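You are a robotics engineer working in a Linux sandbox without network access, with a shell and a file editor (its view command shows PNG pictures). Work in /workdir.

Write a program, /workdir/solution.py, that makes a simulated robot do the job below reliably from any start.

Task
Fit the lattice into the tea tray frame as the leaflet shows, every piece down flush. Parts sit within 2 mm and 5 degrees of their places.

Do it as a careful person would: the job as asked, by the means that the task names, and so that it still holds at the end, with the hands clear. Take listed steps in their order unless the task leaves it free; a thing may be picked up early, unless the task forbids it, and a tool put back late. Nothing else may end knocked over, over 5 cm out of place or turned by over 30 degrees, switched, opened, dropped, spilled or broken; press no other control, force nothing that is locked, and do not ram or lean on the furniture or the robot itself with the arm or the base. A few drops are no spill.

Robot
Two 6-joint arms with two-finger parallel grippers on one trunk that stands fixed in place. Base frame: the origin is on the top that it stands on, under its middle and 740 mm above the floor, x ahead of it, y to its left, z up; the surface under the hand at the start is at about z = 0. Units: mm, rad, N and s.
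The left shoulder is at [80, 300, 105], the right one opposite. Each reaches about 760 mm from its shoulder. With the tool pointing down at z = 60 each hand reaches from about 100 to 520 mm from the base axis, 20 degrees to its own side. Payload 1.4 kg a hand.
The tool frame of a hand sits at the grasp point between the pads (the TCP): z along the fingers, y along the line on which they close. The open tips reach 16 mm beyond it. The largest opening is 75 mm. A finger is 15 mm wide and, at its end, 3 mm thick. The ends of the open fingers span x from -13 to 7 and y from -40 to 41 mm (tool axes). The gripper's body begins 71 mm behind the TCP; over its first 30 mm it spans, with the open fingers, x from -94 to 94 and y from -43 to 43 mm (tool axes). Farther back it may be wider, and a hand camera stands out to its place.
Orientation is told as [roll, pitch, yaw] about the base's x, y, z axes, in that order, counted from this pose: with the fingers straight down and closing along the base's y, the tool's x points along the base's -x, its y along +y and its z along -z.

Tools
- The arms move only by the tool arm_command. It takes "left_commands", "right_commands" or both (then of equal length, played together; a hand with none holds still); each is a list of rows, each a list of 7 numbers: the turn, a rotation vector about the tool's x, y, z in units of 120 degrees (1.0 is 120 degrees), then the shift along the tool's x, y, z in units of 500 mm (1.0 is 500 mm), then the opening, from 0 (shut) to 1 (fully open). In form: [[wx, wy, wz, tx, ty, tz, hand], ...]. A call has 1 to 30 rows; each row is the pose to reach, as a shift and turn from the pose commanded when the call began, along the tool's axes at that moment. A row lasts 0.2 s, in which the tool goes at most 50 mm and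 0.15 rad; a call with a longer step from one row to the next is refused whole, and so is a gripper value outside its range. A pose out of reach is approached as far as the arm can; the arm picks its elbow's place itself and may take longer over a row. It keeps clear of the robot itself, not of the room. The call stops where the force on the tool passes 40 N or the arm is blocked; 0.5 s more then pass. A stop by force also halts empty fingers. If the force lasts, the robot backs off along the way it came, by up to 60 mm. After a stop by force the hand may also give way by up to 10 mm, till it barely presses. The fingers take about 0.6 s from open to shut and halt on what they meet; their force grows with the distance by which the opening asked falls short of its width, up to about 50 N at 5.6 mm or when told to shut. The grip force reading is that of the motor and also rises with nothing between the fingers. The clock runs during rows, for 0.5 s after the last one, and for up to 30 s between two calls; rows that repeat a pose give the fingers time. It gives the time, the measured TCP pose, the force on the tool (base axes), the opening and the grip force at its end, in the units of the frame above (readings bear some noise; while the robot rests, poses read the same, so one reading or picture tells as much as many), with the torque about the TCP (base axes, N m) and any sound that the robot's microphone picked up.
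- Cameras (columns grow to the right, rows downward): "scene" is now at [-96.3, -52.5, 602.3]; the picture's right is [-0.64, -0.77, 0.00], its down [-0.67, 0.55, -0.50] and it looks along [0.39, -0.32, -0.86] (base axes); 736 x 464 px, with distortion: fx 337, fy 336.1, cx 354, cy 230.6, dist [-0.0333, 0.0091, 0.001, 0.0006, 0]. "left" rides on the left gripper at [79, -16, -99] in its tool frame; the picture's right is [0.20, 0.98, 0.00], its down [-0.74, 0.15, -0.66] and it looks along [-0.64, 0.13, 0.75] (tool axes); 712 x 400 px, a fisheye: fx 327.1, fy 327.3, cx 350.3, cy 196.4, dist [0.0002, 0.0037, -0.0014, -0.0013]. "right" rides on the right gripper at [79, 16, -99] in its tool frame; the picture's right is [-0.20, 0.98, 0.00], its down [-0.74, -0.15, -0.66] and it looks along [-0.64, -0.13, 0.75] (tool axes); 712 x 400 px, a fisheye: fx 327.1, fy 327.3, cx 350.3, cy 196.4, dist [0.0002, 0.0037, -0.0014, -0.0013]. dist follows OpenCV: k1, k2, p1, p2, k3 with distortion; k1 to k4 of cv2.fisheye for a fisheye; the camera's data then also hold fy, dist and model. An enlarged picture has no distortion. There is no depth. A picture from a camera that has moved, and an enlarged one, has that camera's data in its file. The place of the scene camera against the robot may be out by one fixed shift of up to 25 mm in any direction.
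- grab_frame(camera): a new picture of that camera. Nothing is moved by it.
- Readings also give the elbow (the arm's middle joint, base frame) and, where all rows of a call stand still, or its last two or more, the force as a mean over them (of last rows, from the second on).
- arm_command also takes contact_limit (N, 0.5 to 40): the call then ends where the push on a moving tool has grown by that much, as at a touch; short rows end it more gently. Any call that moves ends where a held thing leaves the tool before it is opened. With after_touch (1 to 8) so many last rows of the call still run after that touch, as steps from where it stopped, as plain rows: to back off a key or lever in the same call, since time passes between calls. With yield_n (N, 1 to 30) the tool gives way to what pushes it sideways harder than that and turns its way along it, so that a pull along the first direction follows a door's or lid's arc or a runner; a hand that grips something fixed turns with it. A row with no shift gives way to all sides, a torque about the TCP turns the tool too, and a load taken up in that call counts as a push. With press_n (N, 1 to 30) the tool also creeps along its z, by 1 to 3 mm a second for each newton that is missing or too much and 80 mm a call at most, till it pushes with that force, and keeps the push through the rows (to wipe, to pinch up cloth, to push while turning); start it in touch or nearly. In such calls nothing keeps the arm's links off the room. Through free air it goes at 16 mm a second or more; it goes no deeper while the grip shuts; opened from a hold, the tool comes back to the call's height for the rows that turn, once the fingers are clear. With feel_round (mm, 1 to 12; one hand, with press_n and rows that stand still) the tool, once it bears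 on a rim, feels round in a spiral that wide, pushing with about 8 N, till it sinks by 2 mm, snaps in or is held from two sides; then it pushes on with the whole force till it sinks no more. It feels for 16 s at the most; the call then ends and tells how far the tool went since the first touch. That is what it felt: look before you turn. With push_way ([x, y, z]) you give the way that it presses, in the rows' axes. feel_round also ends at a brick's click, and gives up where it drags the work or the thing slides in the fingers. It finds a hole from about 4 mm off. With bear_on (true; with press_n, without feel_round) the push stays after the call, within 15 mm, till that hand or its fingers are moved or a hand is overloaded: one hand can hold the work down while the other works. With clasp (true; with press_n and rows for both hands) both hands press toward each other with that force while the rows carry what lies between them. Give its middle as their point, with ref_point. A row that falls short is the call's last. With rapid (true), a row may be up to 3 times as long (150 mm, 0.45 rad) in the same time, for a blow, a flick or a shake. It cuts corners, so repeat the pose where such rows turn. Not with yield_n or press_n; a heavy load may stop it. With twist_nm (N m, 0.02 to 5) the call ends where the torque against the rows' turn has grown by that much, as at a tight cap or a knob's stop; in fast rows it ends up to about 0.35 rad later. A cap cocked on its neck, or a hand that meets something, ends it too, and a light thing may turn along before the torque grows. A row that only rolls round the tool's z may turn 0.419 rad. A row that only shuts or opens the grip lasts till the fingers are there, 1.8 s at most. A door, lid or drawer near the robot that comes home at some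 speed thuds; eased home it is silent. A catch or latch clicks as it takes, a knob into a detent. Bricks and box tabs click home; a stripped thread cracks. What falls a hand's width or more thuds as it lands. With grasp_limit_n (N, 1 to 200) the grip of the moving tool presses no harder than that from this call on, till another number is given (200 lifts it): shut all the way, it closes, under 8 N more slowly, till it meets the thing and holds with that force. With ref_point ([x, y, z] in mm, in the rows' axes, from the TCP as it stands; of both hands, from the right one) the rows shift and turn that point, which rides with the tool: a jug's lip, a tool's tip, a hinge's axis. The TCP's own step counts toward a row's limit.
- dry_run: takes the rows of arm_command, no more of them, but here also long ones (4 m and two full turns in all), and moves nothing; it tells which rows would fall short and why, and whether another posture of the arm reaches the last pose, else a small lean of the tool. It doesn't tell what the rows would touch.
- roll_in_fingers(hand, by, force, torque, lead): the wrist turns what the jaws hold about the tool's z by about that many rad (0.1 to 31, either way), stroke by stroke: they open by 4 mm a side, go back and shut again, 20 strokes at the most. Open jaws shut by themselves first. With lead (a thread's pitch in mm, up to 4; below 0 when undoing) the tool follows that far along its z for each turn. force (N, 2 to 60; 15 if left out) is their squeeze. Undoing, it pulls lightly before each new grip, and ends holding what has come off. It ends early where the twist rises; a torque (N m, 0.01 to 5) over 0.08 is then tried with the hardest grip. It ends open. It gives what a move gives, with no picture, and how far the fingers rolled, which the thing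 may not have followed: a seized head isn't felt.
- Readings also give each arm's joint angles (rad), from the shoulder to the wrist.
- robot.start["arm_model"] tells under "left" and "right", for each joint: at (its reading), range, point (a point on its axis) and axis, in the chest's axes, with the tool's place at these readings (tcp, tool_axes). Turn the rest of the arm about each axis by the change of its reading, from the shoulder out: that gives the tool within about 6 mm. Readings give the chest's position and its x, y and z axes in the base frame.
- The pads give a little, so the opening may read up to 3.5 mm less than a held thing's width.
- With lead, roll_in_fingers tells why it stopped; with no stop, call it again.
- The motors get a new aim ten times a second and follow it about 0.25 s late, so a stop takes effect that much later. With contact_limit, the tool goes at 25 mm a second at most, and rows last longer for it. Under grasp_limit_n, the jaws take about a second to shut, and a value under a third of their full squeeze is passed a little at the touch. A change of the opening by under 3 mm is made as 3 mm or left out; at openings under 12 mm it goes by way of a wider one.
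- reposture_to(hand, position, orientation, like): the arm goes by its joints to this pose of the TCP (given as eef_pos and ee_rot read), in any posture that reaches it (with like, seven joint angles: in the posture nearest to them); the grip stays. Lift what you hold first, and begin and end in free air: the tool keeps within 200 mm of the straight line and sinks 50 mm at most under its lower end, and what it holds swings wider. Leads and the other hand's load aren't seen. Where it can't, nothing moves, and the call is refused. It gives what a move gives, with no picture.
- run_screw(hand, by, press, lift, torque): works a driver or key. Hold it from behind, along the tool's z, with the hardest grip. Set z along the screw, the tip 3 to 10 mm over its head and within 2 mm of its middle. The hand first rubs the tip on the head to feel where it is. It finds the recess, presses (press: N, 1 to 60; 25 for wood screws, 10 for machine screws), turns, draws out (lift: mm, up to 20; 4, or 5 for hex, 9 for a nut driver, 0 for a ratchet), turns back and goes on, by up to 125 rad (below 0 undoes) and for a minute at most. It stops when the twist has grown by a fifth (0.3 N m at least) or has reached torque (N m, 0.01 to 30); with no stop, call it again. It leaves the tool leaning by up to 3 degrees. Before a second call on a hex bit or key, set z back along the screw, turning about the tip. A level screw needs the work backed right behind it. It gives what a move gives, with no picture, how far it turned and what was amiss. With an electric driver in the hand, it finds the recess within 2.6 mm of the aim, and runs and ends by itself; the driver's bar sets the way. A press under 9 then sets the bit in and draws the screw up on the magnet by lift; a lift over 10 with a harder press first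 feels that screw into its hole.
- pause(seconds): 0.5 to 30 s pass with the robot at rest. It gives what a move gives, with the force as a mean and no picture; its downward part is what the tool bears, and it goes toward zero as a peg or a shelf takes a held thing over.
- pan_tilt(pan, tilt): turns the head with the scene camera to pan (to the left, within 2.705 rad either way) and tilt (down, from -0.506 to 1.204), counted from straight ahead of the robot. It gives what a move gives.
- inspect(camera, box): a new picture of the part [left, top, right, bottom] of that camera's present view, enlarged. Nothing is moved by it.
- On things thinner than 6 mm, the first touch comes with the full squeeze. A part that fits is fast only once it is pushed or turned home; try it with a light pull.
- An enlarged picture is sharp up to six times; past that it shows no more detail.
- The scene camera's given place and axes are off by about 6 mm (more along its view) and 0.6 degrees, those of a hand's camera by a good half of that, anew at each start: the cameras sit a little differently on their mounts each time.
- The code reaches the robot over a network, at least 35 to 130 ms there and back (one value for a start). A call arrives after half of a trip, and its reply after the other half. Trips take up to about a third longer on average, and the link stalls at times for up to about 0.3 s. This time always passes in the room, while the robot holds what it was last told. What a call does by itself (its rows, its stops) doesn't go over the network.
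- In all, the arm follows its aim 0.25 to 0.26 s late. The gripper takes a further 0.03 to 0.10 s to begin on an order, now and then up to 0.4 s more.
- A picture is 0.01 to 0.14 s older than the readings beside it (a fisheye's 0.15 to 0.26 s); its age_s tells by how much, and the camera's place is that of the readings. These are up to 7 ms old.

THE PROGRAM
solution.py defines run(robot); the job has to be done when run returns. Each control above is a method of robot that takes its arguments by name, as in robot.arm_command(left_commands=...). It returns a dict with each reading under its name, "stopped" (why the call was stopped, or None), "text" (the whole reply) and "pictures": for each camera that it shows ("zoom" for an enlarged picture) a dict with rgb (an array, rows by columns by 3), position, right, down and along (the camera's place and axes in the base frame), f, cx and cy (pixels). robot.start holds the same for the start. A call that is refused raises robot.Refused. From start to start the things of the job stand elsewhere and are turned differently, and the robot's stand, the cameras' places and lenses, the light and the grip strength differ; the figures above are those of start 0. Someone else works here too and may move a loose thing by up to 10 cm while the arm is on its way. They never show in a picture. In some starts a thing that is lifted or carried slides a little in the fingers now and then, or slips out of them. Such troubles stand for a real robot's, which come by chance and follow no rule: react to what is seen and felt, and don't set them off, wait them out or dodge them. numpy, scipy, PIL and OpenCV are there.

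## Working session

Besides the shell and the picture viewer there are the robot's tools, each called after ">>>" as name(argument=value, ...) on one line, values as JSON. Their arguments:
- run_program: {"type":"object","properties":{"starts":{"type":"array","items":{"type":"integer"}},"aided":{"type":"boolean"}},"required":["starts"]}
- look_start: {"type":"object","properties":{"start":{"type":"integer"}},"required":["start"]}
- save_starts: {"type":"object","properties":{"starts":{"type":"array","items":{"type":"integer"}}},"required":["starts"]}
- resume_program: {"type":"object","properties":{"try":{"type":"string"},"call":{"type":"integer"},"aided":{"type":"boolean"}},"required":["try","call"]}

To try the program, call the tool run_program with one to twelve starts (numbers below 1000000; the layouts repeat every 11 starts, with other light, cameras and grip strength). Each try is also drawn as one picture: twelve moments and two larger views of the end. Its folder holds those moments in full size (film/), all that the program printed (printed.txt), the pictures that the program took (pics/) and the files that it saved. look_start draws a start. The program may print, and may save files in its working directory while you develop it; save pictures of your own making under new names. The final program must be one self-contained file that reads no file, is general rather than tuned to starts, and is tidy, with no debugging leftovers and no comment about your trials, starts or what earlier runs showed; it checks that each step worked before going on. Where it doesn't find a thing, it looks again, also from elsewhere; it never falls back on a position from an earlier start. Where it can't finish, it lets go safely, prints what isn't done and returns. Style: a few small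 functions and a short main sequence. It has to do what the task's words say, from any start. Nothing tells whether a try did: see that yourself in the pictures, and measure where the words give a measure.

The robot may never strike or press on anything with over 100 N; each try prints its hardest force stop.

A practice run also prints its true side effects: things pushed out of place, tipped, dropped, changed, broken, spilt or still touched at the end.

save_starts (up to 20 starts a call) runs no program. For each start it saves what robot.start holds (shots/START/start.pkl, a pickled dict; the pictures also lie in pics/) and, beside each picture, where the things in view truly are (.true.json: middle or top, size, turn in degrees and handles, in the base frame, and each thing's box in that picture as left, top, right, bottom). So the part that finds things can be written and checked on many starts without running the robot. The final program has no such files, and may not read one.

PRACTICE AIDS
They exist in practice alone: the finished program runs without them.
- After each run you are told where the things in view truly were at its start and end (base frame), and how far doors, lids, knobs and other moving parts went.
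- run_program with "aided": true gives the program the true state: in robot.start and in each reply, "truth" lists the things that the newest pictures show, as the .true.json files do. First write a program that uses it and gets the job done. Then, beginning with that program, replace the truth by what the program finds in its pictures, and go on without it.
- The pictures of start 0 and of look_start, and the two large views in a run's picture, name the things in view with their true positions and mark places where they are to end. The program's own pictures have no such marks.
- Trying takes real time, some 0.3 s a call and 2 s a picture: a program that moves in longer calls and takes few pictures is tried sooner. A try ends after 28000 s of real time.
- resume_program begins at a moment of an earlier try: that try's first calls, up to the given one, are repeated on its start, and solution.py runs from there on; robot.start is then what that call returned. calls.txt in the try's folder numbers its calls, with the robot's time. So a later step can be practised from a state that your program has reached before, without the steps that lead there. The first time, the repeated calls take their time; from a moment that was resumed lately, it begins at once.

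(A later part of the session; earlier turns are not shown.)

```bash
cd /workdir && cat dev/p6_job.py
```

```text
# ---------------------------------------------------------------- the job

class Lost(Exception):
    """Something is not where it was thought to be."""


class Job:
    def __init__(self, robot):
        self.arm = Arm(robot)
        self.bench = Bench(self.arm.base)
        self.held = None                     # the piece in the fingers, its pose told in the tool's frame
        self.surveys = 0
        self.grid = self.arm.base + np.stack(np.meshgrid(np.arange(-60, 480, CELL), np.arange(-500, 480, CELL)), -1)


def places():
    """The leaflet's steps in their order: each piece's kind and its pose in the frame."""
    z = -HEIGHT / 2
    steps = [("maple", pose((k * PITCH, 0, z), (0, 0, np.pi / 2))) for k in (1, 0, -1)]
    steps += [("padauk", pose((0, k * PITCH, z))) for k in (1, 0, -1)]
    for far, (x, y) in product((1, -1), ((1.5, 0.5), (1.5, -0.5), (0.5, 1.5), (0.5, -1.5))):
        steps.append(("walnut", pose((far * x * PITCH, y * PITCH, z), (0, 0, -far * np.sign(y) * np.pi / 4))))
    return steps


def move(job, target, within=3.0):
    """Travels to a pose; nothing should stop the arm, and a held piece should come along."""
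    arrived = job.arm.travel(target, within)
    check_hold(job)
    if not arrived:
        raise Lost("the arm was stopped on its way")


def check_hold(job):
    if job.held and job.arm.width() < 4:
        job.held = None
        raise Lost("the piece has left the fingers")


def fit_frame(view, shape, frame, sigmas, searches=1):
    """Fits the frame in a view; the doubt is about the hand's pose."""
    A = carry_over(inv(frame) @ view.camera @ view.hand)
    return fit_edges(view, shape, inv(view.camera) @ frame, A @ spread(*sigmas) @ A.T, searches)


def sightings(views, shape, frame, sigmas, searches):
    fits = [(view, fit_frame(view, shape, frame, sigmas, searches)) for view in views]
    return [(view, fit) for view, fit in fits if fit.share > 0.88 and fit.count > 150]


def sweep(job):
    """Views of all the table before the arm, from other places each time."""
    arm, views = job.arm, []
    radius, offset = ((250, 0), (290, 10), (225, -10))[job.surveys % 3]
    job.surveys += 1
    for side, bearings in ((90, range(-75, 51, 25)), (-90, range(70, -56, -25))):
        for bearing in (np.array(bearings) + offset) * DEG:
            arm.travel(tool_at((*arm.base + radius * np.array([np.cos(bearing), np.sin(bearing)]), 150), bearing + side * DEG), 10)
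            view = arm.look()
            if job.held:
                view.covers.append((view.hand @ job.held.T, SHAPES[job.held.kind].solids, 4))
            views.append(view)
    return views


def calibrate(job, views):
    """Finds the frame, and from how it shows in far and near views, the errors of the arm and its camera."""
    arm, shape = job.arm, SHAPES["frame"]
    for frame in find_frames([paint(view, None) for view in views], job.grid):
        seen = sightings(views, shape, frame, (6, 6, 5, 2.5, 2.5, 3), 2)
        if len(seen) >= 3:
            break
    else:
        raise Lost("the frame is not to be seen")
    tips = [tip for tip in map(fingertips, views) if tip is not None]
    frame, views = arm.calibrate(seen, np.median(tips, 0) if tips else None, frame), list(views)
    for yaw, pitch in ((-1.5, 0), (0, 0.3), (0, -0.4), (1.5, 0)):
        arm.travel(tool_at(frame[:3, 3] + (0, 0, 65), yaw, pitch), 5)
        views.append(arm.look())
    tips = [tip for tip in map(fingertips, views) if tip is not None]
    seen = sightings([arm.place_view(view) for view in views], shape, frame, (3, 3, 3, 1, 1, 1), 1)
    if len(seen) < 6:
        raise Lost("the frame is not seen clearly")
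    job.bench.frame = arm.calibrate(seen, np.median(tips, 0) if tips else None, frame)
    for view in views:
        arm.place_view(view)


def follow_frame(job, views):
    """Finds the frame again, turned by as little as may be."""
    bench = job.bench
    for frame in (bench.frame, *find_frames(views, job.grid)):
        quarters = round((heading(bench.frame) - heading(frame)) / (np.pi / 2))
        seen = sightings(views, bench.frame_shape(), frame @ pose(turn=(0, 0, quarters * np.pi / 2)), (3, 3, 2, 0.7, 0.7, 1.5), 1)
        if len(seen) >= 2:
            view, fit = max(seen, key=lambda sighting: sighting[1].count)
            bench.frame = pose((*(view.camera @ fit.T)[:2, 3], BOARD + RIM), (0, 0, heading(view.camera @ fit.T)))
            return
    raise Lost("the frame is not to be seen")


def survey(job):
    """Looks at the whole table: finds the frame, the board and the pieces that are still to be fitted."""
    bench = job.bench
    if not job.held:
        job.arm.grip(max(job.arm.width(), 0) + 6)
        job.arm.rise(np.clip(70 - job.arm.hand()[2, 3], 0, None))
        job.arm.opening = OPEN
    views = sweep(job)
    if bench.board is None:
        calibrate(job, views)
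        bench.board = find_board(views, job.grid)
    follow_frame(job, [paint(view, bench.board) for view in views])
    bench.loose = []
    for kind in LENGTH:
        count = sum(k == kind for k, _ in places()) - len(bench.poses(kind)) - bool(job.held and job.held.kind == kind)
        bench.loose += find_pieces(views, job.grid, bench, kind, count) if count else []
    bench.loose.sort(key=lambda piece: (not bench.in_frame(piece), not piece.upright(), bench.board.beyond(piece.T[:3, 3]) > -20))


def see_piece(job, piece):
    """Finds a loose piece again from close by."""
    view = paint(job.arm.look(), job.bench.board)
    T, share = fit_outline([view], piece.kind, piece.T, job.bench.board)
    if share < 0.55:
        raise Lost(f"a {piece.kind} piece is not where it was")
    if np.linalg.norm((T - piece.T)[:2, 3]) > 9 or abs(np.sin(heading(T) - heading(piece.T))) > 0.3:
        piece.views = []
    piece.views.append(view)
    piece.T = fit_outline(piece.views, piece.kind, T, job.bench.board)[0] if piece.views[1:] else T


def approach(job, kind):
    """Goes above a loose piece of the kind, and returns it with a grasp that is planned from close by."""
    for piece in [piece for piece in job.bench.loose if piece.kind == kind]:
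        grasp = plan_grasp(job.arm, job.bench, piece)
        for last in (False, False, True):
            if grasp is None:
                break
            job.arm.opening, before = OPEN, grasp
            move(job, grasp.hover(job.arm, piece))
            see_piece(job, piece)
            grasp = plan_grasp(job.arm, job.bench, piece)
            if grasp and (last or (abs(six(inv(before.tool) @ grasp.tool)) < (20, 20, 20, 0.3, 0.3, 0.3)).all()):
                return piece, grasp
    raise Lost(f"no {kind} piece can be grasped")


def as_held(hand, piece, way, width):
    """A piece's pose in the tool's frame once the fingers have squared it up."""
    T = inv(hand) @ (piece.T if way == "ends" else piece.unrolled()[0])
    if way == "ends":
        along = np.array([0.0, 1.0, 0.0])
        up = unit(T[:3, 2] * (1, 0, 1))
    else:
        along = unit(T[:3, 0] * (1, 0, 1)) * -np.sign(T[0, 0])
        up = np.cross(along, (0, 1, 0)) if width < 13 else np.array([0.0, 1.0, 0.0])
    T[:3] = np.c_[along, np.cross(up, along), up, T[:3, 3] * (1, 0, 1)]
    return Piece(piece.kind, T)


def pick(job, kind):
    """Takes a loose piece of the kind, or shoves one to where it can be taken."""
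    arm = job.arm
    piece, grasp = approach(job, kind)
    arm.opening = grasp.opening
    above = piece.block().top + 4 - apply(grasp.tool, gripper_skin(grasp.opening))[:, 2].min()
    move(job, arm.eased(lifted(grasp.tool, above + 12)))
    arm.settle(arm.eased(lifted(grasp.tool, above)), 1.0, 2)
    arm.settle(grasp.tool, 0.8, 2, stride=8)
    job.bench.loose.remove(piece)
    if grasp.way == "shove":
        arm.lead(pose(grasp.shove) @ grasp.tool, stride=5, hold=1)
        pushed = (arm.hand() - grasp.tool)[:3, 3] @ unit(grasp.shove) - 14
        job.bench.loose.insert(0, Piece(kind, pose(unit(grasp.shove) * pushed) @ piece.T))
        arm.lead(pose(0.85 * grasp.shove + (0, 0, 25)) @ grasp.tool, stride=10)
        return
    arm.grip(0)
    low, high = (50, 60) if grasp.way == "ends" else (5, 21)
    if not low < arm.width() < high:
        raise Lost(f"the fingers have missed a {kind} piece")
    job.held = as_held(arm.hand(), piece, grasp.way, arm.width())
    arm.rise(30)
    check_hold(job)


def ready(held):
    """Whether a piece is held upright, level and near its middle, as fitting it needs."""
    tips = apply(inv(held.T), (0, 0, TIP))
    return (abs(six(DOWN @ held.T)[3:]) < (0.1, 0.31, 0.1)).all() and abs(tips[0]) < (6 if held.kind == "walnut" else 45)


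def see_held(job, view):
    """Measures how the piece lies in the fingers, and marks what it hides."""
    held, shape = job.held, SHAPES[job.held.kind]
    for sigmas, searches in (((3, 0.7, 1.5, 0.7, 1.5, 0.5), 1), ((9, 1, 4, 1, 7, 1), 2)):
        fit = fit_edges(view, shape, view.hand @ held.T, spread(*sigmas), searches)
        if fit.share > 0.62:
            held.T = inv(view.hand) @ fit.T
            view.covers.append((fit.T, shape.solids, 1.5))
            return True
    return False


def see_frame(job, view):
    """Measures where the frame stands, as seen from the hand's present pose."""
    for sigmas, searches in (((2, 2, 2, 0.7, 0.7, 0.7), 1), ((6, 6, 2, 0.7, 0.7, 3), 2)):
        fit = fit_frame(view, job.bench.frame_shape(), job.bench.frame, sigmas, searches)
        if fit.share > 0.7:
            job.bench.frame = view.camera @ fit.T
            return
    raise Lost("the frame is not where it was")


def release(job, opening):
    job.held = None
    job.arm.grip(opening)
    job.arm.rise(30)


def set_down(job):
    """Sets the held piece on the board, to take it again in a better grip."""
    arm, held = job.arm, job.held
    tool = plan_rest(arm, job.bench, held)
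    if tool is None:
        raise Lost("there is no room to set a piece down")
    move(job, lifted(tool, 25))
    arm.settle(lifted(tool, 5), 1.0, 2, stride=10)
    arm.aim = arm.told()
    arm.lead(lifted(tool, -4), stride=3)
    check_hold(job)
    job.bench.loose.insert(0, Piece(held.kind, arm.hand() @ held.T))
    release(job, arm.width() + 14)


def over(job, place, height):
    """The tool's pose that has the held piece's bottom so high above the frame's top at its place."""
    return job.bench.frame @ lifted(place, HEIGHT + height) @ inv(job.held.T)


def misfit(job, place):
    """How the held piece lies from its place, in the place's axes."""
    return six(inv(job.bench.frame @ place) @ job.arm.hand() @ job.held.T)


def line_up(job, place):
    """Brings the held piece just above its place in small steps down, so that the joints never turn back."""
    arm = job.arm
    move(job, over(job, place, 15))
    for heights in ((12, 9, 7), (5.2, 3.6, 2.2)):
        view = arm.look()
        if not (see_held(job, view) and ready(job.held)):
            return False
        see_frame(job, view)
        for height in heights:
            arm.settle(over(job, place, height), 0, 1, stride=3)
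        check_hold(job)
    arm.aim = arm.told()
    return True


def drop_strip(job, place):
    """Rests the strip on the frame and sweeps it sideways with loose fingers, so that it falls into its slots."""
    arm = job.arm
    arm.lead(over(job, place, -2), stride=2)
    tool = over(job, place, 0)
    tool = lifted(tool, job.bench.frame[2, 3] + 2.5 - apply(tool, gripper_skin(WIDTH))[:, 2].min())
    job.held = None
    arm.grip(WIDTH + 3.5)
    arm.lead(tool, stride=3)
    arm.lead(*[tool @ pose((0, y, 0)) for y in (4.5, -4.5, 5.5, -5.5, 0)], stride=2)
    release(job, 22)
    return True


def sink_diagonal(job, place):
    """Lowers the diagonal into its cell. If it stands on the lattice instead, it stays in the fingers."""
    arm = job.arm
    arm.lead(over(job, place, -8), stride=3)
    check_hold(job)
    if misfit(job, place)[2] > HEIGHT - 3:
        arm.lead(over(job, place, 20), stride=8)
        return False
    arm.lead(over(job, place, -HEIGHT - 2), stride=3, hold=1)
    release(job, WIDTH + 5)
    return True


def insert(job, place):
    """Puts the held piece into its place. Tells whether it was let go there."""
    arm = job.arm
    ways = [place @ pose(turn=(0, 0, turn)) for turn in (0, np.pi)] if ready(job.held) else []
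    ways.sort(key=lambda way: -arm.solve(over(job, way, 0))[1])
    way = next((way for way in ways if arm.reaches(over(job, way, 15), over(job, way, -HEIGHT))), None)
    if way is None or not line_up(job, way):
        set_down(job)
        return False
    return (sink_diagonal if job.held.kind == "walnut" else drop_strip)(job, way)


def measure_seat(job, kind, place):
    """Looks at a place from the side. Returns the piece as seen there and how far its ends stand proud, or None."""
    arm, bench = job.arm, job.bench
    ahead = 0 if kind != "walnut" else -15
    spots = [pointing(bench.frame @ place, turn, (-ahead, side, HEIGHT / 2 + 32), 0) for side, turn in product((48, -80), (0, np.pi))]
    spots.sort(key=lambda T: abs(arm.solve(T)[0][5] - arm.joints()[5]) > 1.5)
    arm.opening = 0
    move(job, next((T for T in spots if arm.reaches(T)), spots[0]), 5)
    view = arm.look()
    see_frame(job, view)
    seat = inv(view.camera) @ bench.frame @ place
    tilt = 57.3 / LENGTH[kind]
    fit = fit_edges(view, TOPS[kind], seat, spread(1, 0.35, 5, 1, 8 * tilt, 0.5 * tilt), 1)
    ends = apply(inv(seat) @ fit.T, [(-HALF[kind][0], 0, 0), (HALF[kind][0], 0, 0)])[:, 2]
    if fit.share < 0.6:
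        return Piece(kind, bench.frame @ lifted(place, HEIGHT / 2), [paint(view, bench.board)]), None
    return Piece(kind, view.camera @ fit.T, [paint(view, bench.board)]), ends


def press(job, kind, place):
    """Presses a piece down with the shut fingertips."""
    arm = job.arm
    for offset in (-PITCH, PITCH) if kind == "padauk" else (0,):
        spots = [pointing(job.bench.frame @ place @ pose((offset, 0, 0)), turn, (0, 0, HEIGHT / 2), 0) for turn in (0, np.pi)]
        tool = max(spots, key=lambda T: arm.solve(T)[1])
        move(job, lifted(tool, 18), 1.0)
        arm.aim = arm.told()
        arm.lead(lifted(tool, -10), stride=3, hold=2)
        arm.lead(lifted(tool, 18), stride=8)


def is_seated(job, kind, place):
    """Checks that a piece lies flush, and presses it if it is in but proud. If not, it counts as loose again."""
    for last in (False, False, True):
        piece, ends = measure_seat(job, kind, place)
        if ends is not None and abs(ends).max() < 1.3:
            return True
        if last or ends is None or ends.max() > 13:
            job.bench.loose.insert(0, piece)
            return False
        press(job, kind, place)


def fit_piece(job, kind, place):
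    """Fills one place of the lattice, looking at the whole table again whenever something is amiss."""
    lost = job.bench.board is None
    for _ in range(16):
        try:
            if lost:
                survey(job)
                lost = False
            if not job.held:
                pick(job, kind)
            if job.held and insert(job, place) and is_seated(job, kind, place):
                job.bench.seated.append((kind, place))
                return True
        except Lost as trouble:
            print(f"Looking again: {trouble}.")
            lost = True
    return False


def withdraw(job):
    """Sets down what is still held and takes the hand up and away from the frame."""
    arm = job.arm
    try:
        if job.held:
            set_down(job)
    except Lost as trouble:
        print(f"A piece could not be set down: {trouble}.")
    arm.travel(tool_at((*arm.base + (180, -230), 140), -0.9), 10)


def run(robot):
    job, steps = Job(robot), places()
    for number, (kind, place) in enumerate(steps):
        if not fit_piece(job, kind, place):
            print("Not fitted:", ", ".join(kind for kind, _ in steps[number:]))
            break
    else:
        print("All pieces are fitted and flush.")
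    withdraw(job)
```

```bash
cd /workdir && cat dev/p3_arm.py dev/p5_plan.py
```

```text
# ---------------------------------------------------------------- the arm

def between(A, B, f):
    T = A @ pose(turn=f * six(inv(A) @ B)[3:])
    T[:3, 3] = A[:3, 3] + f * (B[:3, 3] - A[:3, 3])
    return T


def lifted(T, by):
    return pose((0, 0, by)) @ T


def tool_at(place, yaw, pitch=0.0):
    """The tool pointing down; a pitch above zero raises the camera's side."""
    return pose(place, (0, 0, yaw)) @ DOWN @ pose(turn=(0, pitch, 0))


class Arm:
    """The right arm. Its poses are true ones: the readings are corrected by the errors that calibrate() finds."""

    SAFE = 85.0                              # height of the TCP from which a held piece clears everything
    # joint offsets (6), sag of the joints (4), height and lean of the stand (3), place of the camera on the hand (6)
    DOUBT = np.r_[np.full(6, 2.5 * DEG), np.full(4, 1.2 * DEG), 3, DEG, DEG, np.full(3, 4.0), np.full(3, 0.4 * DEG)]

    def __init__(self, robot):
        self.robot, self.state = robot, robot.start
        model, used = robot.start["arm_model"]["right"], [0, 1, 3, 4, 5, 6]
        self.used, self.zero, self.range = used, np.array(model["at"])[used], np.array(model["range"])[used]
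        self.axes = unit(np.array(model["axis"])[used])
        self.pivots = np.array(model["point"])[used] + robot.start["chest position"]
        self.base = self.pivots[0, :2]
        self.home = self.told()
        self.mount = inv(self.home) @ View(robot.start["pictures"]["right"]).told
        self.errors = np.zeros(len(self.DOUBT))
        self.aim, self.opening = self.home, OPEN

    # kinematics

    def told(self):
        turn = Rotation.from_euler("xyz", self.state["right_ee_rot"]).as_rotvec()
        return pose(self.state["right_eef_pos"], turn) @ DOWN

    def joints(self):
        return np.array(self.state["right_joint angles"])[self.used]

    def width(self):
        return self.state["right_grip_width"]

    def chain(self, q):
        """The tool's pose at these joint angles, and each joint's axis and pivot."""
        R, p, axes, pivots = np.eye(3), np.zeros(3), [], []
        for turn, axis, pivot in zip(Rotation.from_rotvec(self.axes * (q - self.zero)[:, None]).as_matrix(), self.axes, self.pivots):
            axes.append(R @ axis)
            pivots.append(R @ pivot + p)
            R = R @ turn
            p = pivots[-1] - R @ pivot
        return np.block([[R, p[:, None]], [np.eye(4)[3:]]]) @ self.home, np.array(axes), np.array(pivots)

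    def true_pose(self, q, errors):
        T, axes, pivots = self.chain(q)
        levers = (np.cross(apply(T, (-30, 0, -80)) - pivots, (0, 0, -1)) * axes).sum(1) / 300
        bent = q + errors[:6] + np.r_[0, errors[6:10], 0] * levers
        return pose((0, 0, errors[10]), (errors[11], errors[12], 0)) @ self.chain(bent)[0]

    def remainder(self):
        """What the pose reading has beyond the rounded joint readings."""
        return inv(self.chain(self.joints())[0]) @ self.told()

    def hand(self):
        return self.true_pose(self.joints(), self.errors) @ self.remainder()

    def camera_on_hand(self, errors=None):
        return unsix((self.errors if errors is None else errors)[13:]) @ self.mount

    def solve(self, target):
        """Joint angles that bring the tool to the target, and how far they stay inside their ranges."""
        out = apply(target, (-44, 0, -120))[:2] - self.base
        bearing, yaw = np.arctan2(out[1], out[0]), np.arctan2(-target[0, 1], target[1, 1])
        q = np.array([bearing, 0.3, 1.6, 1.2, np.pi / 2, (bearing - yaw + np.pi) % (2 * np.pi) - np.pi])
        for _ in range(25):
            T, (_, axes, pivots) = self.true_pose(q, self.errors), self.chain(q)
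            miss = np.r_[(target - T)[:3, 3] / 200, six(target @ inv(T))[3:]]
            if abs(miss).max() < 1e-4:
                return q, min((q - self.range[:, 0]).min(), (self.range[:, 1] - q).min())
            J = np.c_[np.cross(axes, T[:3, 3] - pivots) / 200, axes].T
            step = np.linalg.solve(J.T @ J + 1e-4 * np.eye(6), J.T @ miss)
            q = q + step * min(1, 0.5 / abs(step).max())
        return q, -1.0

    def reading_for(self, target):
        rest = self.remainder()
        return self.chain(self.solve(target @ inv(rest))[0])[0] @ rest

    # moves

    def rows(self, readings):
        steps = [six(inv(self.aim) @ T) for T in readings]
        return [[*(x[3:] / (120 * DEG)).tolist(), *(x[:3] / 500).tolist(), float(self.opening / OPEN)] for x in steps]

    def play(self, readings, stride=40.0, hold=0, **options):
        """Leads the aim through these readings, at most a stride a row. Tells whether nothing stopped it."""
        path, last = [], self.aim
        for T in readings:
            x = six(inv(last) @ T)
            n = int(max(np.linalg.norm(x[:3]) / stride, np.linalg.norm(x[3:]) / 0.13)) + 1
            path += [between(last, T, (k + 1) / n) for k in range(n)]
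            last = T
        path += [last] * hold
        for part in np.array_split(np.array(path), (len(path) - 1) // 22 + 1):
            self.state = self.robot.arm_command(right_commands=self.rows(part), **options)
            self.aim = part[-1]
            if self.state["stopped"] or "right hand out of reach" in self.state["text"]:
                self.aim = self.told()
                return False
        return True

    def lead(self, *targets, **options):
        """Leads the aim through these poses, whatever the tool touches and however far it trails."""
        return self.play([self.reading_for(T) for T in targets], **options)

    def settle(self, target, within=0.8, tries=3, stride=40.0):
        """Goes straight to a pose in free air and corrects what the soft joints leave short."""
        for _ in range(tries):
            miss = six(inv(self.hand()) @ target)
            if np.linalg.norm(miss[:3]) < within and np.linalg.norm(miss[3:]) < within / 100:
                break
            self.aim = self.told()
            if not self.lead(target, stride=stride, hold=1):
                return False
        return True

    def grip(self, opening, **options):
        self.opening = float(np.clip(opening, 0, OPEN))
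        self.play([self.aim], hold=2, **options)

    def eased(self, T):
        """T with the fingers turned away from the arm's foot, as far as the wrist needs it to get there."""
        x, y = unit(T[:2, 3] - self.base)
        leant = (pose(T[:3, 3], np.array([y, -x, 0]) * lean * DEG) @ pose(-T[:3, 3]) @ T for lean in range(0, 25, 3))
        return next((L for L in leant if self.solve(L)[1] > 0.06), T)

    def rise(self, by):
        self.aim = self.told()
        self.lead(self.eased(lifted(self.hand(), by)), stride=8)

    def way_out(self, T):
        """Poses that lead from T up to the safe height and to an easy distance from the arm's foot."""
        out = T[:2, 3] - self.base
        radius = np.linalg.norm(out)
        clear = pose((*unit(out) * (np.clip(radius, 215, 410) - radius), max(0, self.SAFE - T[2, 3]))) @ T
        return [self.eased(lifted(T, self.SAFE - 15 - T[2, 3])) if T[2, 3] < self.SAFE - 15 else T, self.eased(clear)]

    def route(self, target):
        """Readings that lead up, round the arm's foot and down to the target."""
        leave, arrive = self.way_out(self.hand()), self.way_out(target)[::-1]
        (qa, _), (qb, _) = self.solve(leave[-1]), self.solve(arrive[0])
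        path = [self.reading_for(T) for T in leave + arrive + [target]]
        n = int(abs(qb - qa).max() / 0.11) + 1
        across = [self.chain(qa + (qb - qa) * k / n)[0] for k in range(1, n)]
        for k, T in enumerate(across, 1):
            T[2, 3] = np.interp(k, (0, n), (path[1][2, 3], path[2][2, 3]))
        path = path[:2] + across + path[2:]
        return [T for T, before in zip(path, [self.told()] + path) if abs(T - before).max() > 0.02] or path[-1:]

    def travel(self, target, within=1.5):
        self.aim = self.told()
        return self.play(self.route(target), hold=1) and self.settle(target, within, tries=2)

    def reaches(self, *targets):
        """Whether the arm can come in to the first of these poses and go on through the others."""
        if any(self.solve(T)[1] < 0.03 for T in targets):
            return False
        if min(np.linalg.norm(T[:2, 3] - self.base) for T in targets) > 260:
            return True
        nearer = pose((*unit(self.base - targets[-1][:2, 3]) * 4, 0)) @ targets[-1]
        path = self.route(targets[0]) + [self.reading_for(T) for T in (*targets[1:], nearer)]
        self.aim = self.told()
        keep = path[:-6][::len(path) // 20 + 1] + path[-6:]
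        return "every row is in reach" in self.robot.dry_run(right_commands=self.rows(keep))["text"]

    # the hand's camera

    def look(self):
        view = View(self.robot.grab_frame(camera="right")["pictures"]["right"])
        view.joints, view.rest, view.opening = self.joints(), self.remainder(), self.width()
        return self.place_view(view)

    def place_view(self, view):
        """Gives a view its true camera pose and the fingers that stand in it."""
        on_hand = self.camera_on_hand()
        view.camera = self.true_pose(view.joints, self.errors) @ view.rest @ on_hand
        view.hand = inv(on_hand)
        view.covers = [(view.hand, [hull(p) for p in gripper_parts(view.opening + 1)], 1.2 if self.errors.any() else 6),
                       (inv(view.camera) @ pose((*self.base, 0)), [hull(corners((-45, -45, 0), (45, 45, 220)))], 0)]
        return view

    def calibrate(self, sightings, tips, frame):
        """Finds the arm's errors and the frame's pose from fits of the frame and the fingertips' place in the camera."""
        def frame_at(x):
            return pose((x[-3], x[-2], BOARD + RIM), (0, 0, x[-1]))

        def misses(x):
            on_hand = self.camera_on_hand(x[:-3])
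            out = [x[:-3] / self.DOUBT]
            if tips is not None:
                out.append((apply(on_hand, tips) - FINGERTIPS) / 0.3)
            for view, fit in sightings:
                hand = self.true_pose(view.joints, x[:-3]) @ view.rest
                A = carry_over(inv(frame) @ hand)
                root = np.linalg.cholesky(fit.cov + A @ spread(0.5, 0.5, 0.5, 0.2, 0.2, 0.2) @ A.T)
                out.append(np.linalg.solve(root, six(inv(hand @ on_hand @ fit.T) @ frame_at(x))))
            return np.concatenate(out)

        start = np.r_[self.errors, frame[:2, 3], heading(frame)]
        x = least_squares(misses, start, x_scale=np.r_[self.DOUBT, 5, 5, DEG], loss="soft_l1", f_scale=2, max_nfev=40).x
        self.errors = x[:-3]
        return frame_at(x)


FINGERTIPS = np.array([4.5, 0, 15.4])        # midway between the fingers' corners nearest to the camera, in the tool's frame
TIP_SPAN = 3.4                               # how much farther apart than the pads those corners are


def fingertips(view):
    """Midway between the fingers' front corners, in the camera's frame, from a picture with a pale ground behind them."""
    half, found = (view.opening + TIP_SPAN) / 2, []
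    for side in (-1, 1):
        at, ahead = view.pixels(apply(view.hand, FINGERTIPS + [(0, side * half, 0), (0, side * half, 1)]))
        grid = at + np.stack(np.meshgrid(*[np.arange(-28, 28, 0.25)] * 2), -1)
        red = sample(view.rgb, grid)[..., 0]
        low, high = np.percentile(red, (2, 60))
        count, labels, stats, _ = cv2.connectedComponentsWithStats((red < (low + high) / 2).astype(np.uint8))
        if count < 2 or high < 1.6 * low:
            return None
        finger = grid[labels == 1 + stats[1:, cv2.CC_STAT_AREA].argmax()]
        reach = finger @ unit(ahead - at)
        end = finger[reach > reach.max() - 1.5].mean(0)
        found.append(view.rays([end])[0])
    apart = view.hand[:3, 1] * 2 * half
    depths, miss = np.linalg.lstsq(np.c_[-found[0], found[1]], apart, rcond=None)[:2]
    middle = depths @ np.array(found) / 2
    return middle if miss[0] < 4 and np.linalg.norm(middle - apply(view.hand, FINGERTIPS)) < 14 else None


# ---------------------------------------------------------------- where the hand can go

class Bench:
    """What stands on the table: the board, the frame with the pieces seated in it, and the loose pieces."""

    def __init__(self, foot):
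        self.foot, self.board, self.frame = foot, None, None
        self.seated, self.loose = [], []     # (kind, place in the frame); pieces

    def poses(self, *kinds):
        return [self.frame @ place for kind, place in self.seated if kind in kinds]

    def frame_shape(self):
        return frame_shape([place for kind, place in self.seated if kind != "walnut"])

    def in_frame(self, piece):
        return Block(self.frame, OUTER, OUTER, 0).beyond(piece.T[:3, 3]) < 0

    def things(self, but=None):
        """Blocks for the frame and the pieces."""
        top, wall = self.frame[2, 3], pose(((OUTER + INNER) / 2, 0, 0))
        return ([Block(self.frame, OUTER, OUTER, top - HEIGHT)]
                + [Block(self.frame @ pose(turn=(0, 0, k * np.pi / 2)) @ wall, (OUTER - INNER) / 2, OUTER, top) for k in range(4)]
                + [Block(self.frame @ place, *HALF[kind][:2], top) for kind, place in self.seated]
                + [piece.block() for piece in self.loose if piece is not but])

    def blocks(self, piece):
        """All that the hand must miss at this piece. Other people's things may lie behind the board and past its ends."""
        (x, y), board = self.board.half, self.board.T
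        fences = [Block(board @ pose((x + 225, 0, 0)), 200, 2 * y, 60), Block(board @ pose((x + 275, 0, 0)), 200, 2 * y, 400),
                  Block(board @ pose((0, y + 245, 0)), 2 * x, 200, 35), Block(board @ pose((0, -y - 245, 0)), 2 * x, 200, 35)]
        blocks = ([self.board, Block(pose((*self.foot, 0)), 40, 108, 8)] + self.things(piece)
                  + [fence for fence in fences if fence.beyond(piece.T[:3, 3]) > 12])
        return [block for block in blocks if block.beyond(piece.T[:3, 3]) < 220]


def room(points, blocks):
    """How far the points could move sideways before they meet a block; below zero if they are in one or in the table."""
    if points[:, 2].min() < 0.3:
        return -1.0
    return min(block.beyond(points[points[:, 2] < block.top + 0.3]).min(initial=50) for block in blocks)


def pointing(T, turn, shift, pitch, roll=0):
    """The tool with its fingertips at a place in T, pointing against T's z but for a pitch and a roll in degrees."""
    return T @ pose(turn=(0, 0, turn)) @ pose(shift, (roll * DEG, 0, 0)) @ DOWN @ pose(turn=(0, pitch * DEG, 0)) @ pose((0, 0, -TIP))


class Grasp:
    """A way to set the fingers at a piece: about its sides, about its ends, or behind it to shove it along."""

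    def __init__(self, way, tool, opening, gap, cost, shove=np.zeros(3)):
        self.way, self.tool, self.opening, self.gap, self.cost, self.shove = way, tool, opening, gap, cost, shove

    def rate(self, blocks):
        """Adds to the cost what tightness is worth, and tells whether the hand has room at all."""
        points = apply(self.tool, gripper_skin(self.opening))
        free = min(self.gap, *(room(points + f * self.shove, blocks) for f in np.linspace(0, 1, 1 + 6 * self.shove.any())))
        self.cost += 20 / max(free, 0.1)
        return free > 1

    def hover(self, arm, piece):
        """A pose above it from which the camera sees the whole piece past the open fingers."""
        def raised(T):
            return lifted(T, max(piece.block().top + 22, 46) - apply(T, gripper_skin(OPEN))[:, 2].min())
        ahead = apply(inv(raised(self.tool)) @ piece.T, SHAPES[piece.kind].corners)[:, 0].max()
        return raised(arm.eased(raised(self.tool @ pose((max(ahead - 50, -20), 0, 0)))))


def side_grasps(piece):
    """Groups of grasps about a piece's sides; those of a group differ only in depth and opening."""
    T, width, height = piece.unrolled()
    strip, upright = piece.kind != "walnut", piece.upright()
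    offsets = {25.5: 0, -25.5: 2, 76.5: 20, -76.5: 20} if strip else {0: 0, 14: 14, -14: 14}
    depths = {10: 0, 7: 3} if upright else {height - 2: 0, height - 4: 3}
    for turn, pitch, roll, offset in product((0, np.pi), (0, -8, 15, -15, 30, -30), (0,) if strip else (0, 15, -15), offsets):
        cost = 20 * (not upright) + offsets[offset] + (pitch / 7) ** 2 + abs(roll) / 2.5
        yield [Grasp("sides", pointing(T, turn, (-offset, 0, height / 2 - depth), pitch, roll), width + 2 * gap, gap, cost + depths[depth])
               for depth, gap in product(depths, (9, 6, 4, 2.5))]


def end_grasps(piece):
    """Grasps about a diagonal's ends. From the steepest, a turn of the hand stands a lying one up."""
    T, _, height = piece.unrolled()
    for turn, pitch in product((np.pi / 2, -np.pi / 2), (39, 0, 15, -15, 30, -30)):
        cost = 0 if pitch == 39 and not piece.upright() else 24 + abs(pitch) / 5
        tool = pointing(T, turn, (1.5 * (pitch == 39), 0, 0), pitch)
        lowest = apply(inv(T) @ tool, gripper_skin(OPEN))[:, 2].min()
        yield [Grasp("ends", pose(T[:3, 2] * (rise - height / 2 - lowest)) @ tool, LENGTH["walnut"] + 2 * gap, gap, cost + rise)
               for rise, gap in product((1.2, 2.4), (8, 5))]


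def shoves(piece, foot):
    """Ways to shove a diagonal that cannot be grasped 60 mm along its length, best away from the arm's foot."""
    T, _, height = piece.unrolled()
    for turn, way, pitch, roll in product((0, np.pi), (1, -1), (0, 15, -15, 30), (0, 15, -15)):
        along = way * np.cos(turn) * T[:3, 0]
        cost = 100 + abs(pitch) / 5 + abs(roll) / 5 - 15 * along[:2] @ unit(T[:2, 3] - foot)
        yield [Grasp("shove", pointing(T, turn, (-way * (LENGTH["walnut"] / 2 + 20), 0, rise - height / 2), pitch, roll), 4, 6, cost + rise, 70 * along)
               for rise in (2.5, 4.5)]


def plan_grasp(arm, bench, piece):
    """The cheapest grasp that has room and is in reach, or None."""
    groups, blocks = list(side_grasps(piece)), bench.blocks(piece)
    if piece.kind == "walnut":
        groups += [*end_grasps(piece), *shoves(piece, bench.foot)]
    groups = [[grasp for grasp in group if grasp.rate(blocks)] for group in groups]
    for grasp in sorted((min(group, key=lambda g: g.cost) for group in groups if group), key=lambda g: g.cost):
        path = [pose(f * grasp.shove) @ grasp.tool for f in ((0, 0.5, 1) if grasp.way == "shove" else (0,))]
        if arm.reaches(grasp.hover(arm, piece), arm.eased(lifted(grasp.tool, 30)), *path):
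            return grasp
    return None


def plan_rest(arm, bench, held):
    """The tool's pose that sets the held piece on a free part of the board: upright if the hand can turn so far."""
    pitches = np.arange(-45, 42) * DEG
    ups = abs(np.array([(tool_at((0, 0, 0), 0, pitch) @ held.T)[2, 1:3] for pitch in pitches]))
    face = int(ups[:, 1].max() > np.cos(16 * DEG))
    pitch = pitches[(ups[:, face] - 1e-4 * abs(pitches)).argmax()]
    own = tool_at((0, 0, 0), 0, pitch) @ held.T
    height = BOARD + own[2, 3] - apply(own, SHAPES[held.kind].corners)[:, 2].min()
    spots = apply(bench.board.T, [(x, y, height) for x, y in product(*[np.arange(70 - h, h - 69, 20) for h in bench.board.half])])
    free = np.min([block.beyond(spots) for block in bench.things()] + [130 - 0 * spots[:, 0]], axis=0)
    worth = free - abs(np.linalg.norm(spots[:, :2] - bench.foot, axis=1) - 330) / 4
    for spot, turn, flip in product(spots[np.argsort(-worth)[:40]], np.array([0, 30, -30, 60, -60, 90]) * DEG, (0, np.pi)):
        out = spot[:2] - bench.foot
        tool = tool_at((0, 0, 0), np.arctan2(out[1], out[0]) + turn + flip - heading(own), pitch)
        tool = pose(spot - (tool @ held.T)[:3, 3]) @ tool
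        piece = Piece(held.kind, tool @ held.T)
        blocks, skin = bench.blocks(piece)[1:], apply(piece.T, box_faces(HALF[held.kind], 6)[0])
        if (bench.board.beyond(skin).max() < -5 and room(skin, blocks) > 18
                and room(lifted(tool, 3)[:3, 3] + gripper_skin(OPEN) @ tool[:3, :3].T, blocks) > 8 and arm.reaches(lifted(tool, 25), tool)):
            return tool
    return None
```

```bash
cd /workdir && cat dev/p4_find.py dev/tracer.py; ls runs/018_start3 | head -100
```

```text
# ---------------------------------------------------------------- finding things by their colours

# Each surface's colour in the shade and in full light, as logs of (lightness, red / green, green / blue),
# and the scatter of the two ratios about the line between them.
COLOURS = {"board": ((3.00, -0.07, -0.07), (4.90, -0.04, -0.015), (0.035, 0.028)),
           "table": ((5.05, 0.10, 0.02), (5.55, 0.03, 0.005), (0.035, 0.018)),
           "frame": ((3.64, 0.50, 0.59), (5.41, 0.12, 0.25), (0.045, 0.040)),
           "maple": ((4.25, 0.16, 0.17), (5.55, 0.04, 0.038), (0.030, 0.020)),
           "padauk": ((3.58, 0.92, 0.26), (4.95, 0.58, 0.17), (0.070, 0.055)),
           "walnut": ((2.90, 0.47, 0.20), (4.90, 0.19, 0.09), (0.056, 0.040))}
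CELL = 2.0                                   # of the maps of the table


def likeness(colours, cast):
    """How well colours go with each of the surfaces, under a cast that fades in bright places."""
    colours, out = colours - cast * np.clip(3.35 - colours[..., :1] / 2, 0.5, 1), []
    for line in COLOURS.values():
        dark, bright, scatter = map(np.float32, line)
        span = bright - dark
        f = np.clip((colours[..., :1] - dark[0]) / span[0], 0, 1)
        miss = (colours - dark - f * span) / np.float32([0.08, *scatter])
        out.append((1 + (miss * miss).sum(-1) / 6) ** -4 / (scatter.prod() * span[0]))
    return np.stack(out, -1)


def paint(view, board):
    """Gives a view each pixel's share of each surface, with none where the robot or the lens's rim is."""
    logs, size = cv2.GaussianBlur(np.log(view.rgb + 12), (0, 0), 0.8), view.rgb.shape[1::-1]
    colours = np.dstack([logs.mean(2), logs[..., 0] - logs[..., 1], logs[..., 1] - logs[..., 2]])
    grid = np.stack(np.meshgrid(*[np.arange(2, n, 4) for n in size]), -1)
    rays = view.rays(grid.reshape(-1, 2))
    free, down = view.shows(rays * 400).reshape(grid.shape[:2]), (rays @ view.camera[:3, :3].T).reshape(*grid.shape[:2], 3)
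    some, common = colours[2::4, 2::4][free & (down[..., 2] < -0.7)][::7], weights(board=1, table=1, frame=0.5, rest=0.05)
    casts = np.float32([(0, u, v) for u in np.arange(-0.08, 0.09, 0.02) for v in np.arange(-0.1, 0.11, 0.01)])
    like = likeness(colours, max(casts, key=lambda c: np.log(likeness(some, c) @ common + 0.3).sum() - len(some) * 20 * (c @ c)))
    if board:
        ground = view.camera[:3, 3] + down * (BOARD - view.camera[2, 3]) / np.minimum(down[..., 2:], -0.01)
        like[..., list(COLOURS).index("table")] *= cv2.resize(np.float32(board.beyond(ground) > -3), size)
    view.seen = np.float32(cv2.erode(cv2.resize(np.uint8(free), size), np.ones((5, 5))))
    view.surfaces = like / like.sum(-1, keepdims=True) * view.seen[..., None]
    return view


def weights(**by_surface):
    return np.float32([by_surface.get(name, by_surface.get("rest", 0)) for name in COLOURS])


def plan_of(views, grid, height):
    """Each surface's share among the views that look at the grid's points at this height."""
    points, total = np.dstack([grid, np.full(grid.shape[:2], height)]), 0
    for view in views:
        own = apply(inv(view.camera), points)
        nearness = (250 / np.linalg.norm(own, axis=-1)) ** 3
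        total = total + sample(view.surfaces, view.pixels(own)) * nearness[..., None].astype(np.float32)
    return total / (total.sum(-1, keepdims=True) + 0.15)


def match_bars(image, length, width, yaws):
    """For each cell of a map, the best contrast of a bar of this size with its sides and ends, and that bar's yaw."""
    reach = int(np.hypot(length, width) / 2 / CELL) + 12
    x, y = np.meshgrid(*[np.arange(-reach, reach + 1) * CELL] * 2)
    found = []
    for yaw in yaws:
        past_end = abs(x * np.cos(yaw) + y * np.sin(yaw)) - length / 2
        past_side = abs(y * np.cos(yaw) - x * np.sin(yaw)) - width / 2
        parts = [(past_end < 0) & (past_side < 0), (past_end < 0) & (abs(past_side - 11) < 4), (abs(past_end - 14) < 7) & (past_side < 0)]
        kernel = sum(weight * part / part.sum() for weight, part in zip((1, -0.7, -1), parts))
        found.append(cv2.filter2D(image, -1, kernel, borderType=cv2.BORDER_REPLICATE))
    return np.max(found, 0), np.asarray(yaws)[np.argmax(found, 0)]


def find_frames(views, grid):
    """Rough poses of squares of wood as large as the frame, the likeliest first."""
    wood = plan_of(views, grid, BOARD + RIM / 2) @ weights(frame=1, maple=0.5, padauk=0.5, walnut=0.5)
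    contrast, yaws = match_bars(wood, 2 * OUTER, 2 * OUTER, np.arange(-45, 45, 2) * DEG)
    while contrast.max() > 0.35:
        at = np.unravel_index(contrast.argmax(), contrast.shape)
        yield pose((*grid[at], BOARD + RIM), (0, 0, yaws[at]))
        contrast[np.linalg.norm(grid - grid[at], axis=-1) < OUTER] = 0


def find_board(views, grid):
    """The job board as a block: a dark sheet with a narrow pale border."""
    dark = np.uint8(plan_of(views, grid, BOARD) @ weights(board=1, frame=1) > 0.5)
    dark = cv2.morphologyEx(cv2.morphologyEx(dark, cv2.MORPH_OPEN, np.ones((3, 3))), cv2.MORPH_CLOSE, np.ones((11, 11)))
    _, labels, stats, _ = cv2.connectedComponentsWithStats(dark)
    middle, size, turn = cv2.minAreaRect(np.float32(grid[labels == 1 + stats[1:, cv2.CC_STAT_AREA].argmax()]))
    quarters = round(turn / 90)
    return Block(pose((*middle, 0), (0, 0, (turn - 90 * quarters) * DEG)), *np.roll(size, quarters) / 2 + 3.5, BOARD)


def outline_sums(views, images, kind, poses):
    """For each of a piece's poses, the sum of the images over its outline in the views, in units of solid angle."""
    points, areas = map(np.float32, box_faces(HALF[kind], 4.5 if kind == "walnut" else 6.0))
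    total = 0
    for view, image in zip(views, images):
        own = np.float32(inv(view.camera) @ poses)
        turn = own[:, :3, :3].transpose(0, 2, 1)
        at = points @ turn + own[:, None, :3, 3]
        angle = np.maximum(-(at * (areas @ turn)).sum(-1), 0) / (at * at).sum(-1) ** 1.5
        total = total + (sample(image, view.pixels(at)) * angle).sum(1)
    return total


def climb(rate, sigmas):
    """The place near zero where a function of many places at once is highest, and its value there."""
    rng, middle, root = np.random.default_rng(0), np.zeros(len(sigmas)), np.diag(sigmas)
    for _ in range(10):
        tries = middle + rng.normal(size=(140, len(sigmas))) @ root.T
        best = tries[np.argsort(-rate(tries))[:22]]
        middle, root = best.mean(0), np.linalg.cholesky(np.cov(best.T) + 0.2 * root @ root.T)
    return middle, rate(middle[None])[0]


def fit_outline(views, kind, guess, board):
    """The pose near the guess at which a piece covers the most of its own colour, and that colour's share in it.

    A piece likely rests on the table or the board, level and on one of its faces.
    """
    sights = np.array([outline_sums([v], [v.seen], kind, guess[None])[0] for v in views])
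    views, sight = [views[k] for k in np.argsort(-sights)[:7]], np.sort(sights)[-7:].sum() + 1e-4
    evidence = [v.surfaces @ weights(**{kind: 1}, board=-1, table=-1 + 0.7 * (kind == "maple"), rest=-0.4) for v in views]
    sigmas = np.array([5, 4, 4, 4 / LENGTH[kind] + DEG, 4 / LENGTH[kind] + DEG])
    skin, slope = box_faces(HALF[kind] - 0.3, 5.0)[0], -np.arcsin(guess[2, 0])

    def poses(x, roll):
        T = np.tile(np.eye(4), (len(x), 1, 1))
        T[:, :3, :3] = Rotation.from_euler("xyz", np.c_[np.full(len(x), roll), x[:, 3:] + (slope, 0)]).as_matrix()
        T[:, :3, 3] = x[:, :3]
        return pose(guess[:3, 3], (0, 0, heading(guess))) @ T

    def rate(x, roll, rarity):
        T = poses(x, roll)
        points = skin @ T[:, :3, :3].transpose(0, 2, 1) + T[:, None, :3, 3]
        gap = (points[..., 2] - BOARD * (board.beyond(points) < -1)).min(1)
        odd = rarity + 0.025 * np.clip(abs(gap), 0, 6) + 0.6 * np.clip(abs(T[:, 2, 0]), 0, 0.07) + 0.002 * ((x / sigmas) ** 2).sum(1)
        return outline_sums(views, evidence, kind, T) / sight - odd

    rolls = {0: 0, 90: 0.02, 45: 0.1, 135: 0.1} if kind == "walnut" else {0: 0, 90: 0.1}
    fits = [(*climb(lambda x: rate(x, roll * DEG, rarity), sigmas), roll) for roll, rarity in rolls.items()]
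    x, _, roll = max(fits, key=lambda fit: fit[1])
    T = poses(x[None], roll * DEG)
    own = [v.surfaces @ weights(**{kind: 1}) for v in views]
    return T[0], outline_sums(views, own, kind, T)[0] / (outline_sums(views, [v.seen for v in views], kind, T)[0] + 1e-3)


def find_pieces(views, grid, bench, kind, count):
    """Up to so many loose pieces of a kind, the plainest first."""
    board, seated = bench.board, bench.poses(kind)
    heights = BOARD + (RIM - 2) * (Block(bench.frame, OUTER, OUTER, 0).beyond(grid) < 0)
    plan = plan_of(views, grid, heights) @ weights(**{kind: 1})
    contrast, yaws = match_bars(plan, LENGTH[kind], WIDTH + 2, np.arange(0, np.pi, 7 / LENGTH[kind]))
    contrast *= np.where(abs(board.own(grid)[..., 1]) > board.half[1] + 45, 0.5, 1)
    found = []

    def strike(T, reach):
        contrast[(Block(T, LENGTH[kind] / 2, 0, 0).beyond(grid) < reach) & (abs(np.sin(yaws - heading(T))) < 0.3)] = 0

    for T in seated:
        strike(T, 16)
    for _ in range(count + 12):
        if len(found) == count or contrast.max() < 0.27:
            break
        at = np.unravel_index(contrast.argmax(), contrast.shape)
        guess = pose((*grid[at], heights[at]), (0, 0, yaws[at]))
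        T, share = fit_outline(views, kind, guess, board)
        apart = [abs(apply(inv(T), S[:3, 3]) / (HALF[kind] + 3)).max() for S in seated + [p.T for p in found]]
        if share > 0.55 and min(apart, default=2) > 1:
            found.append(Piece(kind, T, views))
        strike(guess, 11)
    return found
"""dev wrapper: logs and draws what core does"""
import sys,time,traceback,builtins; sys.path.insert(0,'/workdir/dev')
import core; from dbg import *
S=dict(n=0,job=None,t0=time.time())
def log(*a):
    t=S['job'].arm.state['t'] if S['job'] else 0
    print(f'{t:6.1f}',*[np.round(x,2) if isinstance(x,(np.ndarray,float,np.floating)) else x for x in a],flush=True)
def tr(T):
    b=S['job'].bench
    return S.get('off',np.eye(4))@T
def P(T):
    T=tr(T); return f"({T[0,3]:.0f},{T[1,3]:.0f},{T[2,3]:.0f} yaw{heading(T)/DEG:.0f} p{np.degrees(np.arcsin(T[2,0])):.0f} r{np.degrees(np.arctan2(T[2,1],T[2,2])):.0f})"
def wrap(name,after=None,before=None,obj=core):
    f=getattr(obj,name)
    def g(*a,**k):
        if before: before(*a,**k)
        r=f(*a,**k)
        if after: after(r,*a,**k)
        return r
    setattr(obj,name,g)
def save(view,items,tag):
    im=bgr(view,1.5)
    for sh,T in items:
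        cov=view.covers; view.covers=cov[:2]; draw(im,view,sh,T,s=1.5); view.covers=cov
    cv2.imwrite(f"d{S['n']:03d}_{tag}.jpg",im); S['n']+=1; return S['n']-1
def truth(kind=None):
    return [t for t in S.get('truth',[]) if kind is None or t['name'].startswith(kind)]
def near(kind,T):
    U=truth(kind)
    if not U: return ''
    u=min(U,key=lambda u:np.linalg.norm(np.subtract(u['centre'],tr(T)[:3,3]))); return f"TRUE {np.array(u['centre']).astype(int)} yaw{u['yaw']:.0f} tilt{u['tilt']}"
def install():
    sys.stdout=open('out.txt','w')
    J=core.Job.__init__
    def init(self,robot):
        J(self,robot); S['job']=self
        g=robot.grab_frame
        class R:
            def __getattr__(s,k): return getattr(robot,k)
            def grab_frame(s,**k):
                r=g(**k); S['truth']=r.get('truth',[]); return r
            def arm_command(s,**k):
                r=robot.arm_command(**k)
                if r['stopped'] or 'out of reach' in r['text'] or r.get('sound'): log('  STOP',r['stopped'],[l for l in r['text'].split('\n') if not l.startswith(('left_','right_','t:','chest','head'))])
                elif 'thud' in r['text'] or 'heard' in r['text']: log('  SOUND',r['text'][-200:].replace('\n',' | '))
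                return r
            def dry_run(s,**k):
                S['dry']=S.get('dry',0)+1; return robot.dry_run(**k)
        self.arm.robot=R()
    core.Job.__init__=init
    def cal(r,job,views):
        S['off']=pose((320,-300,32))@inv(job.bench.frame); log('cal',S.pop('si'),job.bench.frame[:3,3],job.arm.errors[:10]/DEG,job.arm.errors[13:16])
    wrap('calibrate',cal)
    wrap('sightings',lambda r,v,*a:S.setdefault('si',[]).append(len(r)))
    def sv(r,job):
        old=S.get('old',[]); new=[p for p in job.bench.loose if not any(np.linalg.norm((p.T-T)[:3,3])<5 for T in old)]
        if not old: new=[p for p in new if not p.upright() or abs(p.T[2,0])>.1]
        S['old']=[p.T for p in job.bench.loose]; log('survey',len(job.bench.loose),*[p.kind[0]+P(p.T) for p in new],'frame',P(job.bench.frame))
        if job.surveys>=S.get('most',6): raise KeyboardInterrupt
    wrap('survey',sv)
    def fe(r,view,shape,guess,cov,searches=1): S.setdefault('fits',[]).append((view,shape,r)); S['fits']=S['fits'][-4:]
    wrap('fit_edges',fe)
    def fo(r,views,kind,*a): S['fo']=(views[-1],r); S['fo1']=r if len(views)==1 else S.get('fo1')
    wrap('fit_outline',fo)
    sp=core.see_piece
    def see_piece(job,piece):
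        b=piece.T
        try: sp(job,piece)
        finally:
            v,r=S['fo']; n=save(v,[(SHAPES[piece.kind],inv(v.camera)@piece.T)],'piece'); log(' see',n,piece.kind,P(b),'->',P(S['fo1'][0]),round(float(S['fo1'][1]),2),'->',P(piece.T),near(piece.kind,piece.T))
    core.see_piece=see_piece
    def pg(g,arm,bench,piece):
        if g is None: log(' plan NONE',P(piece.T),'dry',S.pop('dry',0))
        else: log(' plan',g.way,'tool',P(g.tool@DOWN),'open',round(g.opening,1),'cost',round(g.cost,1),'dry',S.pop('dry',0))
    wrap('plan_grasp',pg)
    wrap('as_held',lambda r,hand,piece,way,w:log(' held w',w,deg(six(DOWN@r.T))))
    wrap('plan_rest',lambda r,arm,bench,held:log(' rest',None if r is None else P(r@DOWN)+' piece '+P(r@held.T)))
    def sh(r,job,view):
        f=S['fits'][-1][2]; S['hs']=(round(f.share,2),f.count)
        if not r or not ready(job.held): log(' held?',r,S['hs'],deg(six(DOWN@inv(view.hand)@f.T)),save(view,[(SHAPES[job.held.kind],f.T)],'held'))
    wrap('see_held',sh)
    sf=core.see_frame
    def see_frame(job,view):
        try: sf(job,view)
        finally:
            _,shp,f=S['fits'][-1]; S['fs']=(round(f.share,2),f.count)
            if job.held:
                n=save(view,[(shp,f.T),(SHAPES[job.held.kind],view.hand@job.held.T)],'hover'); log(' hover',n,'err',deg(misfit(job,S['way'])),'held',deg(six(DOWN@job.held.T)),S['hs'],S['fs'])
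            elif f.share<=.7: log(' frame?',save(view,[(shp,f.T)],'frame'),S['fs'])
    core.see_frame=see_frame
    wrap('line_up',lambda r,job,place:r and log(' lined',deg(misfit(job,place))),lambda job,place:S.update(way=place))
    wrap('sink_diagonal',lambda r,job,place:r or log(' ON LATTICE'))
    def ms(r,job,kind,place):
        v,shp,f=S['fits'][-1]; log(' seat',save(v,[(shp,f.T)],'seat'),'ends',r[1],(round(f.share,2),f.count),S['fs'],near(kind,job.bench.frame@place))
    wrap('measure_seat',ms)
    wrap('press',None,lambda *a:log(' PRESS'))
    wrap('fit_piece',lambda r,job,kind,place:log('DONE' if r else 'FAILED',kind,len(job.bench.seated),'real',round(time.time()-S['t0'])))
def run(robot):
    install()
    try: core.run(robot)
    except (Exception,KeyboardInterrupt): traceback.print_exc(file=sys.stdout)
    sys.stdout.flush()
calls.txt
d000_piece.jpg
d001_hover.jpg
d002_hover.jpg
d003_seat.jpg
d004_piece.jpg
d005_hover.jpg
d006_hover.jpg
d007_seat.jpg
d008_piece.jpg
d009_hover.jpg
d010_hover.jpg
d011_seat.jpg
d012_piece.jpg
d013_hover.jpg
d014_hover.jpg
d015_seat.jpg
d016_piece.jpg
d017_hover.jpg
d018_hover.jpg
d019_seat.jpg
d020_piece.jpg
d021_hover.jpg
d022_hover.jpg
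d023_seat.jpg
d024_piece.jpg
d025_hover.jpg
d026_hover.jpg
d027_seat.jpg
d028_piece.jpg
d029_hover.jpg
d030_hover.jpg
d031_held.jpg
d032_piece.jpg
d033_held.jpg
d034_piece.jpg
d035_hover.jpg
d036_hover.jpg
d037_seat.jpg
d038_seat.jpg
d039_seat.jpg
d040_piece.jpg
d041_held.jpg
d042_piece.jpg
d043_held.jpg
d044_piece.jpg
d045_held.jpg
d046_piece.jpg
d047_held.jpg
d048_piece.jpg
d049_held.jpg
d050_piece.jpg
d051_held.jpg
d052_piece.jpg
d053_held.jpg
d054_piece.jpg
d055_hover.jpg
d056_held.jpg
d057_piece.jpg
d058_held.jpg
d059_piece.jpg
d060_held.jpg
d061_piece.jpg
d062_held.jpg
d063_piece.jpg
d064_held.jpg
d065_piece.jpg
d066_held.jpg
d067_piece.jpg
d068_held.jpg
d069_piece.jpg
d070_held.jpg
d071_piece.jpg
d072_held.jpg
film
film.png
out.txt
pics
printed.txt
solution.py
```

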